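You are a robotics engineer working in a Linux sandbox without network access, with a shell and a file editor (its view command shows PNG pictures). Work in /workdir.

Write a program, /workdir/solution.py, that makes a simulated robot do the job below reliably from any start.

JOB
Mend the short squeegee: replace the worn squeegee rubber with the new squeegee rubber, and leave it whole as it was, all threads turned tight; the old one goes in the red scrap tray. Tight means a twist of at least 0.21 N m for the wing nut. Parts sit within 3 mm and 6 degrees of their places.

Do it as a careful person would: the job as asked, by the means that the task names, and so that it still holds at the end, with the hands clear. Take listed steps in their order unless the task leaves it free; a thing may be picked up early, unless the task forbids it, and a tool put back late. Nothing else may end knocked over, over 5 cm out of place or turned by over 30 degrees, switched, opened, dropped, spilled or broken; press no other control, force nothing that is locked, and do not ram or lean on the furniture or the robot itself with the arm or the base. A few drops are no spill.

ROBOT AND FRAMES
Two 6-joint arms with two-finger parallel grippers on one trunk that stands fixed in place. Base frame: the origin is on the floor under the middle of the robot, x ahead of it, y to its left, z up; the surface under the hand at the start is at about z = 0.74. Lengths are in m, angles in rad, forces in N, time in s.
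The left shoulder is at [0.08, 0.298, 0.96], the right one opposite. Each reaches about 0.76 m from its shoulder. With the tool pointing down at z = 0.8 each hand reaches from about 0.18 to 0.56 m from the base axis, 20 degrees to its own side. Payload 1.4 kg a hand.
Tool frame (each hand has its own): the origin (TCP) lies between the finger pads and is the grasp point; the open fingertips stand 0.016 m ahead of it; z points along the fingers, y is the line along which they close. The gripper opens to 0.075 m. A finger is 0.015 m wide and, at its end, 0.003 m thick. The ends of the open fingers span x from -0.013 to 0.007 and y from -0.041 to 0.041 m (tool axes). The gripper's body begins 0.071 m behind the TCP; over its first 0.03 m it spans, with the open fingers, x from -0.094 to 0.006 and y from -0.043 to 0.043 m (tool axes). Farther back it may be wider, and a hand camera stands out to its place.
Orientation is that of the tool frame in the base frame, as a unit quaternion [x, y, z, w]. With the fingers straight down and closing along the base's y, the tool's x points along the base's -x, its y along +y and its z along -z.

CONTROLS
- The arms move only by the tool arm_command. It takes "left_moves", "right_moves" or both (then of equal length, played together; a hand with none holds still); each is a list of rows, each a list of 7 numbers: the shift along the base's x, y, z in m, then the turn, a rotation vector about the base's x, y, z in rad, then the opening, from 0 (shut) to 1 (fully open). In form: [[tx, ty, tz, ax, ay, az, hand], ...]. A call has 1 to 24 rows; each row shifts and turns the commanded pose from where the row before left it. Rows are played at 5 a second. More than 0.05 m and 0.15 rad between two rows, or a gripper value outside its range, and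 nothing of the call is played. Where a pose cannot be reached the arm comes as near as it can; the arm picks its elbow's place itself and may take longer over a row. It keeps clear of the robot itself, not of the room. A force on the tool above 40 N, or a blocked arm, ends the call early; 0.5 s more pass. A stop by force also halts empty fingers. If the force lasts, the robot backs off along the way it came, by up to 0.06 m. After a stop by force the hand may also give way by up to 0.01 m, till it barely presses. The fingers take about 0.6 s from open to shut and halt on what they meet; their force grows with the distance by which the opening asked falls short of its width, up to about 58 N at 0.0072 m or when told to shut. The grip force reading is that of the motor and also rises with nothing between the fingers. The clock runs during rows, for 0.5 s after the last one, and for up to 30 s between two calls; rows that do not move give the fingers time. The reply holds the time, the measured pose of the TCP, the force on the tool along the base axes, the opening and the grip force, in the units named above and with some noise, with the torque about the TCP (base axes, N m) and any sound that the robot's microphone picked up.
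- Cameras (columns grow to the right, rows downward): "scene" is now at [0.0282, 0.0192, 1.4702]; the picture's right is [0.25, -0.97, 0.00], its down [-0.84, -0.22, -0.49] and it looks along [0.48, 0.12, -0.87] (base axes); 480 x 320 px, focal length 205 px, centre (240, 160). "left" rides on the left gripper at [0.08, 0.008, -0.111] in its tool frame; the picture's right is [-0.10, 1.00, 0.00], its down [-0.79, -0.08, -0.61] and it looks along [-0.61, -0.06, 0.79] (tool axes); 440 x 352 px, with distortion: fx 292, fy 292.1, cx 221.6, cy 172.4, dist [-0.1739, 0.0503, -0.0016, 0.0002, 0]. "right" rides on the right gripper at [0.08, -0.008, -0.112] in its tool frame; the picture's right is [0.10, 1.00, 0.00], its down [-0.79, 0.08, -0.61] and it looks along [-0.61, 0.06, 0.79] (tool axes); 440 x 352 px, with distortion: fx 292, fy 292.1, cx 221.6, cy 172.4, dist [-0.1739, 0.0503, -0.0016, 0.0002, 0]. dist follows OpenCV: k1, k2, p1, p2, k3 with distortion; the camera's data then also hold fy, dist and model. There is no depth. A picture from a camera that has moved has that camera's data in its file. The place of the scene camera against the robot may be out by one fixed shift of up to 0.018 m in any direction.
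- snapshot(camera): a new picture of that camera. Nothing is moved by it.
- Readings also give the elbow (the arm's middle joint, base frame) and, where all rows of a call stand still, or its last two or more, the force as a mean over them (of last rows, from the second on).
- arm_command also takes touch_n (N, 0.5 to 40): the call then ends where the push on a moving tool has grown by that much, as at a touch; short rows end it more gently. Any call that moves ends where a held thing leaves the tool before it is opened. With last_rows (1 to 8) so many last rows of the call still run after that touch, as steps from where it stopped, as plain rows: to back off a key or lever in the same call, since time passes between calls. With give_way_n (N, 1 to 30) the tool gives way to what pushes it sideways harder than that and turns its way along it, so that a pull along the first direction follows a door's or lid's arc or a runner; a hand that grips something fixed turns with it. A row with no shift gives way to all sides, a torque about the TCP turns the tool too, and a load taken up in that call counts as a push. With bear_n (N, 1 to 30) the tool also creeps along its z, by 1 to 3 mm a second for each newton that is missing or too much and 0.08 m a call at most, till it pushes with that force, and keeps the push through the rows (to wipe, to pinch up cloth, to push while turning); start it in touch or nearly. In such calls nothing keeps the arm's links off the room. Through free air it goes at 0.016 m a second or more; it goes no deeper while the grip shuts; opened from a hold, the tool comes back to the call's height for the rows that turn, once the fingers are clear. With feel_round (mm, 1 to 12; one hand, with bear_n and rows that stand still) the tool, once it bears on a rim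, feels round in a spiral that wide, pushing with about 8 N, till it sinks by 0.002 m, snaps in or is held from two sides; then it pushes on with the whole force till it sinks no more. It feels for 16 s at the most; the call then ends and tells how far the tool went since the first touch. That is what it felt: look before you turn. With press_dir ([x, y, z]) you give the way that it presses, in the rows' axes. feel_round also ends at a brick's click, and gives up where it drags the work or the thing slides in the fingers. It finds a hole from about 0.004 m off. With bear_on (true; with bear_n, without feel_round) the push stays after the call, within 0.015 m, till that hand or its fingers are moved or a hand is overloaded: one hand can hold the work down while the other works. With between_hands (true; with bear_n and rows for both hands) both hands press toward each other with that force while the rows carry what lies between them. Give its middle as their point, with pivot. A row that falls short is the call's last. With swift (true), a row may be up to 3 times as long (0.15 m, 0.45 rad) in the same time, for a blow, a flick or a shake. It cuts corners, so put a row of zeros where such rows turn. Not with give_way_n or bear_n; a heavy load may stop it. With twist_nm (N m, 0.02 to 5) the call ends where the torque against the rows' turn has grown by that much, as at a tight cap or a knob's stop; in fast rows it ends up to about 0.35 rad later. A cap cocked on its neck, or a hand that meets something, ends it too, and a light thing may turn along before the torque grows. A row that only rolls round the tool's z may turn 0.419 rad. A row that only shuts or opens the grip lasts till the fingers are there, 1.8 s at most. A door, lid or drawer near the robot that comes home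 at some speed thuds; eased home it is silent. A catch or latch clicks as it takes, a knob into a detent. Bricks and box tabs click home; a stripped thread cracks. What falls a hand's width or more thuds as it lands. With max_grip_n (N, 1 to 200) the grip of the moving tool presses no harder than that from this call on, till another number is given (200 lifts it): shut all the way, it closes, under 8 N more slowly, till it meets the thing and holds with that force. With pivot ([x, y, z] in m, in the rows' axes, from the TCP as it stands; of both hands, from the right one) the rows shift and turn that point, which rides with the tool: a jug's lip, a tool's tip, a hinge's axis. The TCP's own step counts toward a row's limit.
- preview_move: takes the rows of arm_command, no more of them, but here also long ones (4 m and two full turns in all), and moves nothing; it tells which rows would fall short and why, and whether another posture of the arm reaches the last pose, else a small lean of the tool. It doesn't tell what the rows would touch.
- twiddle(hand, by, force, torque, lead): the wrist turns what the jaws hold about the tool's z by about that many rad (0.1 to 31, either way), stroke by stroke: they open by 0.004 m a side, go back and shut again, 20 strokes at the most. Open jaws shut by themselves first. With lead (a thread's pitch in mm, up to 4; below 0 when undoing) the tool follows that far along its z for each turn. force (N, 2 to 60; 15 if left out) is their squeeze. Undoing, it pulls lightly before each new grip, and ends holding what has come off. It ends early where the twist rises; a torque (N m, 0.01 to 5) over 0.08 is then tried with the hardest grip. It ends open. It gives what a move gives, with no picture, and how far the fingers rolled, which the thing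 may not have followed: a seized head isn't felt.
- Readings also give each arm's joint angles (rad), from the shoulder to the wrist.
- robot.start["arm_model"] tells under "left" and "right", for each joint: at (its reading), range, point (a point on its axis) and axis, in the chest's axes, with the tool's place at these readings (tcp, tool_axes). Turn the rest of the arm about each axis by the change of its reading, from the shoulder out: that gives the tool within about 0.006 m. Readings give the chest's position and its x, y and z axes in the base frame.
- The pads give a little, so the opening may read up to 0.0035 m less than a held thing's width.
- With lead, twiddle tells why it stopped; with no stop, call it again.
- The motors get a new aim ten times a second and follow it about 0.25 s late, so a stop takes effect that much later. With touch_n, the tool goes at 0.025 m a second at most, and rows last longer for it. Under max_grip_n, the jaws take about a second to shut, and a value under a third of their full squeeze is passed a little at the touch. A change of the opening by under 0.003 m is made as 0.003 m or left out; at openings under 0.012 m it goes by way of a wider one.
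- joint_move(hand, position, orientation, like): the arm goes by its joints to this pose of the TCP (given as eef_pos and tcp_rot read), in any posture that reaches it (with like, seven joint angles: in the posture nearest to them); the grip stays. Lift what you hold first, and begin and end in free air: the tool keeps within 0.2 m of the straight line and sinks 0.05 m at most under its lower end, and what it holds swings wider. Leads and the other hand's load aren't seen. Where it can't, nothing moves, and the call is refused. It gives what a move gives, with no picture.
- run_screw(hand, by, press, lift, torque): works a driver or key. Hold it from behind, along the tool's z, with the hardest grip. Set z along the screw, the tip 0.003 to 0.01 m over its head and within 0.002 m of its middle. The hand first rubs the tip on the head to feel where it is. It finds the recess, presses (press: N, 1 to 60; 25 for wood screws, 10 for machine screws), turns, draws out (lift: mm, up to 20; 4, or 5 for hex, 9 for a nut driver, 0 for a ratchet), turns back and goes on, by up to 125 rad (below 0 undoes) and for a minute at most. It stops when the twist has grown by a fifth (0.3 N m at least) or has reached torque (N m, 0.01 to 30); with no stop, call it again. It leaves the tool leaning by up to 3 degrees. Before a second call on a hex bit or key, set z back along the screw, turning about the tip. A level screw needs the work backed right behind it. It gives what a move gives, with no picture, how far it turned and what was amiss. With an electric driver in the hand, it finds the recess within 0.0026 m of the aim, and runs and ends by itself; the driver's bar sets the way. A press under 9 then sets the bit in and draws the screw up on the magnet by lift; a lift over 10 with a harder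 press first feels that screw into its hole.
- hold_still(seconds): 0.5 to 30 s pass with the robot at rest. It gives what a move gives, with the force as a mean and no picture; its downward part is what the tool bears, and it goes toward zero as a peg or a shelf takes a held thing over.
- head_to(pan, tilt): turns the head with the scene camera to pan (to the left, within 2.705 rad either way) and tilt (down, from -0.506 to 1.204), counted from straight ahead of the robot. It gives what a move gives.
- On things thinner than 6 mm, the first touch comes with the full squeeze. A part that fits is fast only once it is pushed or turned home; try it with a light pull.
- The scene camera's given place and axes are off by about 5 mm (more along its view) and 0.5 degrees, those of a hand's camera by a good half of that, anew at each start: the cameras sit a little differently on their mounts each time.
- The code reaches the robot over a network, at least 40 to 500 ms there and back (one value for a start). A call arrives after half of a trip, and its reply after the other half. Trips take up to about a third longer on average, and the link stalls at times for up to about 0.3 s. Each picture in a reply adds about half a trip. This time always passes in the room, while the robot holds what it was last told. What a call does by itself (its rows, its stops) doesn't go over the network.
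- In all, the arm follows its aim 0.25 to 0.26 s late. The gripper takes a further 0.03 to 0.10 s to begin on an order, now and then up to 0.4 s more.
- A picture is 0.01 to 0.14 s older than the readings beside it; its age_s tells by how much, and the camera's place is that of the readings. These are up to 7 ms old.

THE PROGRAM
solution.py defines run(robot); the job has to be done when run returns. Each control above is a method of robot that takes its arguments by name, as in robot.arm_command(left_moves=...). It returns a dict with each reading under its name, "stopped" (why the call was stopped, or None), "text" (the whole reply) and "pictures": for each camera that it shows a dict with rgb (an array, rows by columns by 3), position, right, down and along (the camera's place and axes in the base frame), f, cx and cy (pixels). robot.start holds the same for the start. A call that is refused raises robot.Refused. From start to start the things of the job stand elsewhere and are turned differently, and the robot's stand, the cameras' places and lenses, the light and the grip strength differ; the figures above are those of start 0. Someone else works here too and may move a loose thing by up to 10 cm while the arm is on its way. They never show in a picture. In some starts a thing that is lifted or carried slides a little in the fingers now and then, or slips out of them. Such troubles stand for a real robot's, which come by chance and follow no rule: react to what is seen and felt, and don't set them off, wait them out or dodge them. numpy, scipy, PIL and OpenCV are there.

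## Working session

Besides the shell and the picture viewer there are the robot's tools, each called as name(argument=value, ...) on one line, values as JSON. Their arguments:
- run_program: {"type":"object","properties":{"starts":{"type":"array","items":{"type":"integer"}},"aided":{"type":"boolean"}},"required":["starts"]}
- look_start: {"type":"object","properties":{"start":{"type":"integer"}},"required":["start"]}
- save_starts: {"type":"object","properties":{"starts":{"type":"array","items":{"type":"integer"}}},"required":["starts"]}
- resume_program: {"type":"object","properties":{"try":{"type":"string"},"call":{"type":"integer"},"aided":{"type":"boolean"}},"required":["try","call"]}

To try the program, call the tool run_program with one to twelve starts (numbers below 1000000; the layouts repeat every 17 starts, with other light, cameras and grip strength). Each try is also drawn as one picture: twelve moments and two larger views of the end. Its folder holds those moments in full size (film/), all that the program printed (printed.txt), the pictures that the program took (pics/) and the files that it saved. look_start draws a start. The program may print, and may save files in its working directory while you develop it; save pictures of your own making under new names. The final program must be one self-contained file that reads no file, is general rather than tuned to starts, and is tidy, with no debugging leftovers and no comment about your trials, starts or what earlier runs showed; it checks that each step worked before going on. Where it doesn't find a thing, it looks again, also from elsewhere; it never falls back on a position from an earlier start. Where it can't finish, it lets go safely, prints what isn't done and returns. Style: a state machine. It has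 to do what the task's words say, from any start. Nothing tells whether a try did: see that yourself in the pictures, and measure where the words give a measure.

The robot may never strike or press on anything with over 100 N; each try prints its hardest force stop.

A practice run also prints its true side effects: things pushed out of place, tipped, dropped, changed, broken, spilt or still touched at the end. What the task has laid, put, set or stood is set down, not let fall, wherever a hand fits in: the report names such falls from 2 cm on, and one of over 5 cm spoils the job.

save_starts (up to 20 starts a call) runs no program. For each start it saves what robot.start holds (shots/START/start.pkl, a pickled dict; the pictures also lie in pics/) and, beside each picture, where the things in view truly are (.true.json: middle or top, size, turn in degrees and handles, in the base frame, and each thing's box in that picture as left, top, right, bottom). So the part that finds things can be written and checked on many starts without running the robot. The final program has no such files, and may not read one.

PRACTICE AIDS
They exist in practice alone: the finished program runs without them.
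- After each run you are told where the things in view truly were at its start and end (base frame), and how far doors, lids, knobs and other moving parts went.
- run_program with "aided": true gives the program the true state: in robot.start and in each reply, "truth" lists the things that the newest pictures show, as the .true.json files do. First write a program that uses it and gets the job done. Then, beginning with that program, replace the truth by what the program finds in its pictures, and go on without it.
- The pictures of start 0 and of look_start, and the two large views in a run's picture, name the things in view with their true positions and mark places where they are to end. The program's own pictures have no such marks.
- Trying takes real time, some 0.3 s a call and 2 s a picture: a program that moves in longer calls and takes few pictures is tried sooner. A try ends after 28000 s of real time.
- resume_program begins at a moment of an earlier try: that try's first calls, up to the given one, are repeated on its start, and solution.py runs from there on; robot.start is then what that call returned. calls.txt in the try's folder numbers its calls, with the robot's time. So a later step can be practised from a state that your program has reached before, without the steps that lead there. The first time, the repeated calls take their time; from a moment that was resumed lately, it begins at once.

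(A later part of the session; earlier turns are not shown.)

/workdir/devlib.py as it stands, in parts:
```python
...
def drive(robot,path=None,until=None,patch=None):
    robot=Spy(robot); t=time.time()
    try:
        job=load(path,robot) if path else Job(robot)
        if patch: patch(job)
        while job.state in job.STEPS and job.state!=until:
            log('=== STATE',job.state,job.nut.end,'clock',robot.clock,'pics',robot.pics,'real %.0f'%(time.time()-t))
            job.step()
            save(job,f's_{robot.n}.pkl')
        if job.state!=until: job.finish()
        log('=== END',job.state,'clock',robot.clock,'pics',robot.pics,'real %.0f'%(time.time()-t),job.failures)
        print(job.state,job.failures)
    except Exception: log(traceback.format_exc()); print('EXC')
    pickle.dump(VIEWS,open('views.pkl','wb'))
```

```bash
cd /workdir; cat > lg.sh <<'E'
#!/bin/bash
# lg.sh run from to [grep -v pattern]
awk -v a=$2 -v b=$3 '{n=substr($1,2)+0; if(n>=a && n<=b) print}' runs/$1/dev.txt | grep -v "${4:-@@@@}" | sed "s/  */ /g; s/\[ /[/g; s/ \]/]/g; s/('wing nut', /(n/g; s/('squeegee ', /(h/g; s/('clamp bar', /(b/g; s/('new squee', /(new/g; s/('worn sque', /(old/g; s/('red scrap', /(t/g; s/, /,/g" | cut -c1-${W:-230}
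E
chmod +x lg.sh; for s in 6 7 8 9 10 11 14 26 2; do echo "## $s"; ./lg.sh 025_start$s 0 9999 ' look \|stroke\|follow\|over studs\| nut -\?1:\|take \[\|studs (\|off by\|camera\|short of' | grep -v "^\[[0-9]*\] \(new rubber \[\|scrap tray \[\|tray \[\|old \)" | sed 's/ clock.*//; s/=== STATE/>/' | tr '\n' '|' | cut -c1-2600; echo; done
```

```text
## 6
[0] > survey_bench 1|[35] > unscrew_nut 1|[155] > remove_nut 1|[178] > unscrew_nut -1|[291] > remove_nut -1|[317] > remove_bar -1|[343] > scrap_old -1|[376] > fit_new -1|[420] fit the new rubber: the new rubber sticks on the studs|[426] > fit_new -1|[449] fit the new rubber: the new rubber sticks on the studs|[454] > fit_new -1|[482] new rubber True [0.02 0.33 1.19 0.63 -0.73 -0.46]|[482] > fit_bar -1|[528] clamp bar True [0.42 0.06 -0.28 0.26 -0.37 -0.24]|[528] > fit_nut -1|[565] > tighten_nut -1|[675] > tighten_nut -1|[736] > tighten_nut -1|[843] > tighten_nut -1|[927] > tighten_nut -1|[1014] > tighten_nut -1|[1108] > tighten_nut -1|[1198] > tighten_nut -1|[1288] not done: tighten the wing nuts; check the mended squeegee|[1290] === END given_up|

## 7
[0] > survey_bench 1|[35] > unscrew_nut 1|[156] > remove_nut 1|[179] > unscrew_nut -1|[301] > remove_nut -1|[325] > remove_bar -1|[351] > scrap_old -1|[385] > fit_new -1|[432] new rubber True [0.16 1.58 1.9 0.47 -4.19 -0.14]|[432] > fit_bar -1|[478] clamp bar True [0.64 0.23 0.23 0.22 -0.31 -0.21]|[478] > fit_nut -1|[516] > tighten_nut -1|[667] > fit_nut 1|[675] the wing nut is 61 mm from where it was|[712] > tighten_nut 1|[750] > tighten_nut 1|[759] tighten the wing nuts: the wing nut was not seen on its stud|[759] > tighten_nut 1|[768] tighten the wing nuts: the wing nut was not seen on its stud|[768] > tighten_nut 1|[777] tighten the wing nuts: the wing nut was not seen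 on its stud|[777] > tighten_nut 1|[786] tighten the wing nuts: the wing nut was not seen on its stud|[786] > tighten_nut 1|[795] tighten the wing nuts: the wing nut was not seen on its stud|[795] > tighten_nut 1|[804] tighten the wing nuts: the wing nut was not seen on its stud|[804] > tighten_nut 1|[813] tighten the wing nuts: the wing nut was not seen on its stud|[813] not done: tighten the wing nuts; check the mended squeegee|[815] === END given_up|

## 8
[0] > survey_bench 1|[35] > unscrew_nut 1|[172] > remove_nut 1|[197] > unscrew_nut -1|[313] > remove_nut -1|[336] > remove_bar -1|[364] > scrap_old -1|[397] > fit_new -1|[445] new rubber True [0.15 0.29 1.59 0.54 -4.01 -0.13]|[445] > fit_bar -1|[494] clamp bar True [-0.12 -1.77 -0.65 0.48 0.37 -0.11]|[494] > fit_nut -1|[532] > tighten_nut -1|[673] > fit_nut 1|[711] > tighten_nut 1|[873] tighten the wing nuts: the wing nut was not seen on its stud|[874] > tighten_nut 1|[883] tighten the wing nuts: the wing nut was not seen on its stud|[884] > tighten_nut 1|[893] tighten the wing nuts: the wing nut was not seen on its stud|[894] > tighten_nut 1|[903] tighten the wing nuts: the wing nut was not seen on its stud|[904] > tighten_nut 1|[913] tighten the wing nuts: the wing nut was not seen on its stud|[914] > tighten_nut 1|[923] tighten the wing nuts: the wing nut was not seen on its stud|[924] > tighten_nut 1|[933] tighten the wing nuts: the wing nut was not seen on its stud|[934] > tighten_nut 1|[943] tighten the wing nuts: the wing nut was not seen on its stud|[944] not done: tighten the wing nuts; check the mended squeegee|[946] === END given_up|

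## 9
[0] > survey_bench 1|[34] > unscrew_nut 1|[158] > remove_nut 1|[186] > unscrew_nut -1|[235] unscrew the wing nuts: the right arm was stopped: stopped in row 1 (right hand): the held thing left the tool; the commanded pose is now the measured one|[238] > unscrew_nut -1|[345] > remove_nut -1|[369] > remove_bar -1|[397] > scrap_old -1|[408] the worn rubber is 234 mm from where it was|[418] the worn rubber is 10 mm from where it was|[451] > fit_new -1|[489] fit the new rubber: the new rubber sticks on the studs|[493] > fit_new -1|[513] fit the new rubber: the new rubber sticks on the studs|[518] > fit_new -1|[558] new rubber True [-0.34 1.47 1.06 0.3 -0.8 0.07]|[558] > fit_bar -1|[580] STOP stopped in row 7 (left hand): the held thing left the tool; the commanded pose is now the measured one|[582] put the clamp bar back: the clamp bar slipped out of the fingers|[584] > fit_bar -1|[594] the clamp bar is 15 mm from where it was|[617] put the clamp bar back: the fingers did not get round the clamp bar|[618] > fit_bar -1|[645] put the clamp bar back: the fingers did not get round the clamp bar|[646] > fit_bar -1|[673] put the clamp bar back: the fingers did not get round the clamp bar|[674] > fit_bar -1|[701] put the clamp bar back: the fingers did not get round the clamp bar|[702] > fit_bar -1|[729] put the clamp bar back: the fingers did not get round the clamp bar|[730] > fit_bar -1|[757] put the clamp bar back: the fingers did not get round the clamp bar|[758] > fit_bar -1|[785] put the clamp bar back: the fingers did not get round the clamp bar|[786] not done: put the clamp bar back; put the wing nuts back; tighten the wing nuts; check the mended squeegee|[788] === END given_up|

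## 10
[0] > survey_bench 1|[35] > unscrew_nut 1|[158] > remove_nut 1|[189] > unscrew_nut -1|[310] > remove_nut -1|[335] > remove_bar -1|[357] the clamp bar is 71 mm from where it was|[370] take the clamp bar off: the clamp bar could not be taken|[370] > remove_bar -1|[373] the clamp bar is 78 mm from where it was|[404] take the clamp bar off: the clamp bar could not be taken|[404] > remove_bar -1|[427] the clamp bar is 80 mm from where it was|[440] take the clamp bar off: the clamp bar could not be taken|[440] > remove_bar -1|[449] the clamp bar is 78 mm from where it was|[474] take the clamp bar off: the clamp bar could not be taken|[474] > remove_bar -1|[477] the clamp bar is 73 mm from where it was|[505] the clamp bar is 74 mm from where it was|[505] take the clamp bar off: the clamp bar could not be taken|[506] > remove_bar -1|[522] the clamp bar is 78 mm from where it was|[538] the clamp bar is 70 mm from where it was|[538] take the clamp bar off: the clamp bar could not be taken|[539] > remove_bar -1|[573] the clamp bar is 80 mm from where it was|[573] take the clamp bar off: the clamp bar could not be taken|[574] > remove_bar -1|[590] the clamp bar is 73 mm from where it was|[606] the clamp bar is 72 mm from where it was|[606] take the clamp bar off: the clamp bar could not be taken|[607] not done: take the clamp bar off; put the worn rubber in the scrap tray; fit the new rubber; put the clamp bar back; put the wing nuts back; tighten the wing nuts; check the mended squeegee|[609] === END given_up|

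## 11
[0] > survey_bench 1|[35] > unscrew_nut 1|[157] > remove_nut 1|[180] > unscrew_nut -1|[299] > remove_nut -1|[322] > remove_bar -1|[334] the clamp bar is 60 mm from where it was|[350] the clamp bar is 77 mm from where it was|[357] take the clamp bar off: the clamp bar could not be taken|[357] > remove_bar -1|[366] the clamp bar is 79 mm from where it was|[382] the clamp bar is 77 mm from where it was|[389] take the clamp bar off: the clamp bar could not be taken|[389] > remove_bar -1|[404] the clamp bar is 62 mm from where it was|[425] take the clamp bar off: the clamp bar could not be taken|[425] > remove_bar -1|[428] the clamp bar is 63 mm from where it was|[459] take the clamp bar off: the clamp bar could not be taken|[459] > remove_bar -1|[495] take the clamp bar off: the clamp bar could not be taken|[495] > remove_bar -1|[537] take the clamp bar off: the clamp bar could not be taken|[537] > remove_bar -1|[564] the clamp bar is 69 mm from where it was|[571] take the clamp bar off: the clamp bar could not be taken|[571] > remove_bar -1|[613] take the clamp bar off: the clamp bar could not be taken|[613] not done: take the clamp bar off; put the worn rubber in the scrap tray; fit the new rubber; put the clamp bar back; put the wing nuts back; tighten the wing nuts; check the mended squeegee|[614] === END given_up|

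## 14
[0] > survey_bench 1|[35] > unscrew_nut 1|[153] > remove_nut 1|[178] > unscrew_nut -1|[302] > remove_nut -1|[324] > remove_bar -1|[350] > scrap_old -1|[384] > fit_new -1|[426] fit the new rubber: the new rubber sticks on the studs|[431] > fit_new -1|[447] fit the new rubber: the new rubber sticks on the studs|[450] > fit_new -1|[472] fit the new rubber: the new rubber sticks on the studs|[477] > fit_new -1|[499] fit the new rubber: the new rubber sticks on the studs|[504] > fit_new -1|[545] new rubber True [1.13 0.39 2.27 0.3 -6.68 0.12]|[545] > fit_bar -1|[612] put the clamp bar back: the clamp bar sticks on the studs|[616] > fit_bar -1|[641] clamp bar True [1.02 -0.98 0.32 0.02 -0.09 0.17]|[641] > fit_nut -1|[680] > tighten_nut -1|[815] > fit_nut 1|[852] > tighten_nut 1|[985] > inspect 1|[992] inspect [0.11 -1.22 0.04 0.1 0.56 -0.35]|[993] done: the new rubber is clamped,both wing nuts are tight,and the worn rubber is in the scrap tray|[993] === END done|

## 26
[0] > survey_bench 1|[34] > unscrew_nut 1|[147] > remove_nut 1|[170] > unscrew_nut -1|[308] > remove_nut -1|[331] > remove_bar -1|[362] > scrap_old -1|[398] > fit_new -1|[437] fit the new rubber: the new rubber sticks on the studs|[441] > fit_new -1|[458] fit the new rubber: the new rubber sticks on the studs|[462] > fit_new -1|[478] fit the new rubber: the new rubber sticks on the studs|[481] > fit_new -1|[496] fit the new rubber: the new rubber sticks on the studs|[499] > fit_new -1|[516] fit the new rubber: the new rubber sticks on the studs|[520] > fit_new -1|[555] fit the new rubber: the new rubber sticks on the studs|[560] > fit_new -1|[595] fit the new rubber: the new rubber sticks on the studs|[601] > fit_new -1|[616] fit the new rubber: the new rubber sticks on the studs|[619] not done: fit the new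 rubber; put the clamp bar back; put the wing nuts back; tighten the wing nuts; check the mended squeegee|[632] === END given_up|

## 2
[0] > survey_bench 1|[35] > unscrew_nut 1|[152] > remove_nut 1|[175] > unscrew_nut -1|[218] unscrew the wing nuts: the left arm was stopped: stopped in row 1 (left hand): the held thing left the tool; the commanded pose is now the measured one|[221] > unscrew_nut -1|[318] > remove_nut -1|[341] > remove_bar -1|[367] > scrap_old -1|[399] > fit_new -1|[451] new rubber True [-0.14 1.42 1.07 0.41 -0.46 0.07]|[451] > fit_bar -1|[460] the clamp bar is 94 mm from where it was|[504] clamp bar True [-0.71 -0.25 0.68 0.22 -0.14 -0.52]|[504] > fit_nut -1|[542] > tighten_nut -1|[673] > fit_nut 1|[717] > tighten_nut 1|[849] > inspect 1|[857] inspect [-0.58 -0.72 1.15 0.51 0.22 -0.41]|[858] done: the new rubber is clamped,both wing nuts are tight,and the worn rubber is in the scrap tray|[858] === END done|
```

```bash
cd /workdir && wc -l src/* devlib.py && cat src/a_base.py src/d_arm.py
```

```text
  131 src/a_base.py
  318 src/b_view.py
  173 src/c_board.py
  239 src/d_arm.py
  192 src/e_cell.py
  244 src/f_parts.py
  513 src/g_job.py
   79 devlib.py
 1889 total
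import cv2
import numpy as np
from scipy.optimize import least_squares
from scipy.spatial.transform import Rotation

# Work frame: origin on the board between the two studs, x toward the handle, y along the bar, z up.
BOARD_TOP = 0.749
STUD_Y = 0.045
STUD_TOP = 0.036
HUB_TOP = 0.009
PLATE_TOP = 0.006
BAR_HALF = np.array([0.011, 0.08, 0.004])
RUBBER_HALF = np.array([0.0225, 0.08, 0.0045])
RUBBER_HOLE_X = 0.0115
RUBBER_TOP = PLATE_TOP + 2 * RUBBER_HALF[2]
BAR_TOP = RUBBER_TOP + 2 * BAR_HALF[2]
TRAY_HALF = np.array([0.045, 0.1, 0.012])
TRAY_FLOOR = 0.004
THREAD_START = 0.029
THREAD_CLEARED = THREAD_START + 0.0012
PITCH = 0.001
HOLDER_BOX = (np.array([-0.036, -0.092, 0.0]), np.array([0.068, 0.092, 0.036]))
FULL_OPEN = 0.075
TIP = 0.016
DEG = np.pi / 180
LEAN = 10 * DEG
GRIP_HEIGHT = 0.003
CARRY_HEIGHT = 0.047
SWING_OPEN = 0.043
BEAR_DOWN = 0.008
LIGHT_GRIP, FULL_GRIP = 22, 200
TIGHT = 0.42
WRIST_STIFFNESS = 9.7
NUT_STIFFNESS = 0.65
TRIM_LIMIT = np.repeat([0.012, 0.08], 3)


class Trouble(Exception):
    """A step did not work."""


# ---------------------------------------------------------------- geometry

def turn(w):
    return cv2.Rodrigues(np.asarray(w, float))[0]


def turn_of(R):
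    return Rotation.from_matrix(R).as_rotvec()


def frame(p=(0, 0, 0), R=np.eye(3)):
    T = np.eye(4)
    T[:3, :3], T[:3, 3] = R, p
    return T


def twist(x):
    return frame(x[:3], turn(x[3:6]))


def flat_frame(x, y, z, yaw):
    return frame((x, y, z), turn((0, 0, yaw)))


def inv(T):
    return frame(-T[:3, :3].T @ T[:3, 3], T[:3, :3].T)


def apply(T, P):
    return np.asarray(P) @ T[:3, :3].T + T[:3, 3]


def gap(A, B):
    """Shift and turn, in the outer axes, that lead from pose B to pose A."""
    return np.r_[A[:3, 3] - B[:3, 3], turn_of(A[:3, :3] @ B[:3, :3].T)]


def nudged(T, d):
    return frame(T[:3, 3] + d[:3], turn(d[3:6]) @ T[:3, :3])


def yaw_of(T):
    return np.arctan2(-T[0, 1], T[1, 1])


def wrap(angle, period=2 * np.pi):
    return (angle + period / 2) % period - period / 2


def tool_frame(pose):
    """A pose is (x, y, z, yaw, lean): the point between the fingertips, and the lean toward the camera."""
    R = turn((0, 0, pose[3])) @ turn((0, -pose[4], 0)) @ np.diag([-1.0, 1.0, -1.0])
    return frame(pose[:3], R)


def pose_of(T, near):
    """The pose of a tool frame, with its yaw taken close to near."""
    yaw = near + wrap(yaw_of(T) - near)
    return np.r_[T[:3, 3], yaw, np.arctan2(T[:2, 2] @ (np.cos(yaw), np.sin(yaw)), -T[2, 2])]


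def tilt_of(T):
    return np.arccos(np.clip(T[2, 2], -1, 1))


def level(T):
    return flat_frame(*T[:3, 3], yaw_of(T))


def apart(A, B):
    """How far two frames are from each other, their turn counted at the distance of a stud."""
    return np.linalg.norm(gap(A, B) * np.repeat([1, STUD_Y], 3))


def unit(v):
    return v / np.linalg.norm(v, axis=-1, keepdims=True)


def disk(r):
    return cv2.getStructuringElement(cv2.MORPH_ELLIPSE, (2 * r + 1, 2 * r + 1))


def ramp(x, lo, hi):
    return np.clip((x - lo) / (hi - lo), 0, 1).astype(np.float32)


def sample(image, uv):
    return cv2.remap(image, uv.astype(np.float32), None, cv2.INTER_LINEAR, borderMode=cv2.BORDER_REPLICATE)


# ---------------------------------------------------------------- the arms

class Chain:
    """The joints of one arm; its tool frames lie between the fingertips."""

    def __init__(self, model, chest):
        self.used = [i for i, axis in enumerate(model["axis"]) if np.linalg.norm(axis) > 0.5]
        self.at = np.array(model["at"])[self.used]
        self.range = np.array(model["range"])[self.used]
        self.points = apply(chest, np.array(model["point"])[self.used])
        self.axes = unit(np.array(model["axis"], float)[self.used]) @ chest[:3, :3].T
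        axes = Rotation.from_matrix(np.array(model["tool_axes"]).T).as_matrix()
        self.tool = chest @ frame(model["tcp"], axes) @ frame((0, 0, TIP))

    def forward(self, q):
        T, axes, points = np.eye(4), [], []
        for axis, point, angle in zip(self.axes, self.points, q - self.at):
            axes.append(T[:3, :3] @ axis)
            points.append(apply(T, point))
            R = turn(axis * angle)
            T = T @ frame(point - R @ point, R)
        T = T @ self.tool
        return T, np.c_[np.cross(axes, T[:3, 3] - points), axes].T

    def inverse(self, T, q):
        """The joint angles for T, from the guess q, and whether they reach it."""
        for _ in range(40):
            now, J = self.forward(q)
            e = gap(T, now)
            if abs(e).max() < 2e-5:
                return q, True
            step = np.linalg.solve(J.T @ J + 2e-6 * np.eye(6), J.T @ e)
            q = q + step * min(1.0, 0.4 / abs(step).max())
            q[2] = max(q[2], 0.05)
        return q, False


class Hand:
    """One arm. It learns from its pictures how its true poses differ from its readings."""
    # Joint offsets, sag of three joints, the work frame's place, the tool's seat against its camera.
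    SPREAD = np.r_[[0.04] * 6, [0.04] * 3, [0.02] * 3, 0.004, 0.004, 0.06, [0.0008] * 3, [0.005] * 3]

    def __init__(self, robot, side):
        self.robot, self.side = robot, side
        self.sign = 1 if side == "left" else -1
        start = robot.start
        self.chain = Chain(start["arm_model"][side], frame(start["chest position"], np.array(start["chest axes"]).T))
        self.note(start)
        self.aim, self.opening = self.read, self.width
        self.mount = inv(self.read) @ View(start["pictures"][side]).read
        self.load = None
        self.parked = False
        self.pose = np.zeros(5)
        self.forget()

    def forget(self):
        """Begins with the plain readings."""
        self.work = frame((0, 0, -BOARD_TOP))
        self.camera_shift = np.eye(4)
        self.errors, self.unread = np.zeros(len(self.SPREAD)), np.zeros(6)
        self.sights, self.tone = [], None
        self.take_pose()

    def note(self, reply):
        def value(name):
            return reply[f"{self.side}_{name}"]

        self.reply = reply
        self.read = frame(value("eef_pos"), Rotation.from_quat(value("tcp_rot")).as_matrix()) @ frame((0, 0, TIP))
        self.q = np.array(value("joint angles"))[self.chain.used]
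        self.width, self.squeeze = value("width"), value("gripper_force")
        self.force = np.array(reply.get(f"{self.side}_mean force", value("ft_force")))
        self.moment = np.array(value("moment"))

    # -- readings and true poses

    def bend(self, J):
        return self.errors[:6] + np.r_[0, self.errors[6:9] * J[2, 1:4], 0, 0]

    def model(self, read, q):
        """The true pose at a reading, and its derivative by the errors."""
        plain, J = self.chain.forward(q)
        bent, K = self.chain.forward(q + self.bend(J))
        outer = twist(self.errors[9:15]) @ self.work
        T = outer @ bent @ inv(plain) @ read @ twist(self.errors[15:])
        K = np.kron(np.eye(2), outer[:3, :3]) @ K
        lever = np.eye(6)
        lever[:3, 3:] = np.cross(T[:3, 3], np.eye(3))
        return T, np.c_[K, K[:, 1:4] * J[2, 1:4], lever, np.kron(np.eye(2), T[:3, :3])]

    def reading_for(self, T, q):
        """The reading at which the tool truly is at T, its joint angles, and whether the arm gets there."""
        bent = inv(twist(self.errors[9:15]) @ self.work) @ T @ inv(twist(self.errors[15:]))
        q, reached = self.chain.inverse(bent, q)
        now, J = self.chain.forward(q)
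        q = q - self.bend(J)
        return self.chain.forward(q)[0] @ inv(now) @ bent, q, reached

    def believed(self):
        return self.model(self.read, self.q)[0]

    def where(self):
        """The tool's true pose: the readings, and what the last picture showed beyond them."""
        return nudged(self.believed(), self.unread)

    def twisting(self):
        """The torque with which the wrist strives to turn clockwise, its own friction included."""
        return (self.moment[2] - gap(self.aim, self.read)[5] * WRIST_STIFFNESS) / 2

    def learn(self, rounds=2):
        noise = np.repeat([0.001, 0.003], 3)
        for _ in range(rounds):
            A, g = np.diag(self.SPREAD ** -2.0), -self.errors / self.SPREAD ** 2
            for k, (view, q) in enumerate(self.sights):
                T, J = self.model(view.read @ inv(self.mount), q)
                e = gap(self.tool_in(view), T) / noise
                J = J / noise[:, None]
                weight = 1 / (1 + e @ e / 30) if k < len(self.sights) - 1 and len(self.sights) > 8 else 1.0
                A, g = A + weight * J.T @ J, g + weight * J.T @ e
            self.errors = self.errors + np.linalg.solve(A, g)

    def tool_in(self, view):
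        return view.T @ inv(self.mount) @ self.camera_shift

    def picture(self):
        """A picture, with the camera's pose as the readings suggest it."""
        view = View(self.robot.snapshot(camera=self.side)["pictures"][self.side])
        view.T = self.model(view.read @ inv(self.mount), self.q)[0] @ inv(self.camera_shift) @ self.mount
        view.tone = self.tone
        return view

    def calibrate_camera(self, views):
        """Finds where the fingertips are before the camera: they alone stay dark in all pictures. Tells whether it did."""
        view, image = views[-1], np.percentile([darkness(v) for v in views], 30, axis=0).astype(np.float32)
        saved, outline = view.T, finger_outline(self.width)
        view.T = self.mount
        uv, normal = outline_pixels(view, np.eye(4), outline)
        steps = np.stack(np.meshgrid(*[np.arange(-20, 21)] * 2), -1).reshape(-1, 1, 2)
        contrast = sample(image, uv + steps - 2 * normal) - sample(image, uv + steps + 2 * normal)
        best = steps[np.argmax(np.clip(contrast, -30, 30).sum(1)), 0]
        guess = frame(self.mount[:3, :2] @ (best / view.f) * inv(self.mount)[2, 3])
        x, share = fit_outline([(view, image, lambda T: outline, None)], lambda y: guess @ twist(y),
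                               np.repeat([0.004, 0.004], 3), (5, 3, 2, 2))
        view.T = saved
        if share > 0.75:
            self.camera_shift = guess @ twist(x)
        return share > 0.75

    # -- reach

    def shoulder(self):
        return apply(self.work, self.chain.points[0] + (0, 0, 0.04))

    def bearing(self, point):
        """The direction from the shoulder to a point; the wrist turns equally far to both sides of it."""
        return np.arctan2(*(point[:2] - self.shoulder()[:2])[::-1])

    def cant(self, pose):
        """The small turn toward the shoulder that keeps the elbow bent at the edge of the arm's reach."""
        arm = apply(tool_frame(pose), (-0.044, 0, -0.25)) - self.shoulder()
        return unit(np.cross(arm, (0, 0, 1))) * np.clip((np.linalg.norm(arm) - 0.522) / 0.25, 0, 0.1)

    def frame_of(self, pose):
        return nudged(tool_frame(pose), np.r_[0, 0, 0, self.cant(pose)])

    def guess_joints(self, pose):
        bearing = self.bearing(pose)
        return np.array([-self.sign * (bearing - yaw_of(self.work)), 0.7, 1.3, 1.1, np.pi / 2, self.sign * (pose[3] - bearing)])

    def margin(self, pose):
        """How far the joints stay from their limits and the elbow from straight; below zero, out of reach."""
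        _, q, reached = self.reading_for(self.frame_of(pose), self.guess_joints(pose))
        spare = np.minimum(q - self.chain.range[:, 0], self.chain.range[:, 1] - q) - 0.05
        return min(spare.min(), (spare[2] - 0.1) / 4 - np.linalg.norm(self.cant(pose))) if reached else -1.0

    # -- moving

    def take_pose(self):
        """Goes on from where the tool is."""
        self.pose = np.r_[pose_of(self.where(), self.sign * (self.q[5] - self.q[0]) + yaw_of(self.work))[:4], self.pose[4]]
        self.trim = gap(self.model(self.aim, self.q)[0], self.frame_of(self.pose))

    def send(self, rows, **options):
        """Plays rows. Returns why they ended early, or None."""
        for k in range(0, len(rows), 24):
            self.note(self.robot.arm_command(**{f"{self.side}_moves": np.asarray(rows[k:k + 24]).tolist()}, **options))
            why = self.reply["stopped"] or ("out of reach" if "out of reach" in self.reply["text"] else None)
            if why:
                self.note(self.robot.hold_still(seconds=0.5))
                self.aim = self.read
                self.take_pose()
                return why
        return None

    def rows_to(self, pose, trim, pace, spin):
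        delta, q, rows = pose - self.pose, self.q, []
        n = int(np.ceil(max(np.linalg.norm(delta[:3]) / pace, np.linalg.norm(delta[3:]) / spin, 1)))
        aims = [self.reading_for(nudged(self.frame_of(self.pose), self.trim), q)[0]]
        for s in np.arange(1, n + 1) / n:
            aim, q, _ = self.reading_for(nudged(self.frame_of(self.pose + s * delta), self.trim + s * (trim - self.trim)), q)
            aims.append(aim)
        tcp = [aim @ frame((0, 0, -TIP)) for aim in aims]
        lag = gap(tcp[0], self.aim @ frame((0, 0, -TIP)))
        last = self.aim @ frame((0, 0, -TIP))
        for k in range(1, n + 1):
            target = nudged(tcp[k], -lag * (1 - k / n))
            step = gap(target, last)
            parts = int(np.ceil(max(np.linalg.norm(step[:3]) / 0.049, np.linalg.norm(step[3:]) / max(0.149, spin * 1.04), 1)))
            rows += [np.r_[step / parts, min(1.0, self.opening / FULL_OPEN)]] * parts
            last = target
        self.pose, self.trim, self.aim = pose, trim, aims[-1]
        return rows

    def move(self, *poses, trim=None, pace=0.035, spin=0.14, rest=0, **options):
        """Goes through the poses in straight lines. Returns why it ended early, or None."""
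        rows = []
        for pose in poses:
            rows += self.rows_to(np.array(pose, float), self.trim if trim is None else trim, pace, spin)
        rows += [np.r_[np.zeros(6), rows[-1][6]]] * rest
        if spin > 0.15:
            options["swift"] = True
        return self.send(rows, **options)

    def miss(self):
        return gap(self.frame_of(self.pose), self.where())

    def correct(self, pose, gain=(0.7, 0.7, 0.8)):
        """Goes on to pose, making up for most of what the tool now misses."""
        trim = self.trim + self.miss() * np.r_[gain, 0.6, 0.6, 0.6]
        return self.move(pose, trim=np.clip(trim, -TRIM_LIMIT, TRIM_LIMIT), pace=0.004, rest=2)

    def jaws(self, opening, **options):
        self.opening = opening
        return self.send([np.r_[np.zeros(6), min(1.0, opening / FULL_OPEN)]], **options)

    def shifted(self, x=0.0, y=0.0, z=0.0, yaw=0.0):
        return self.pose + (x, y, z, yaw, 0)
```

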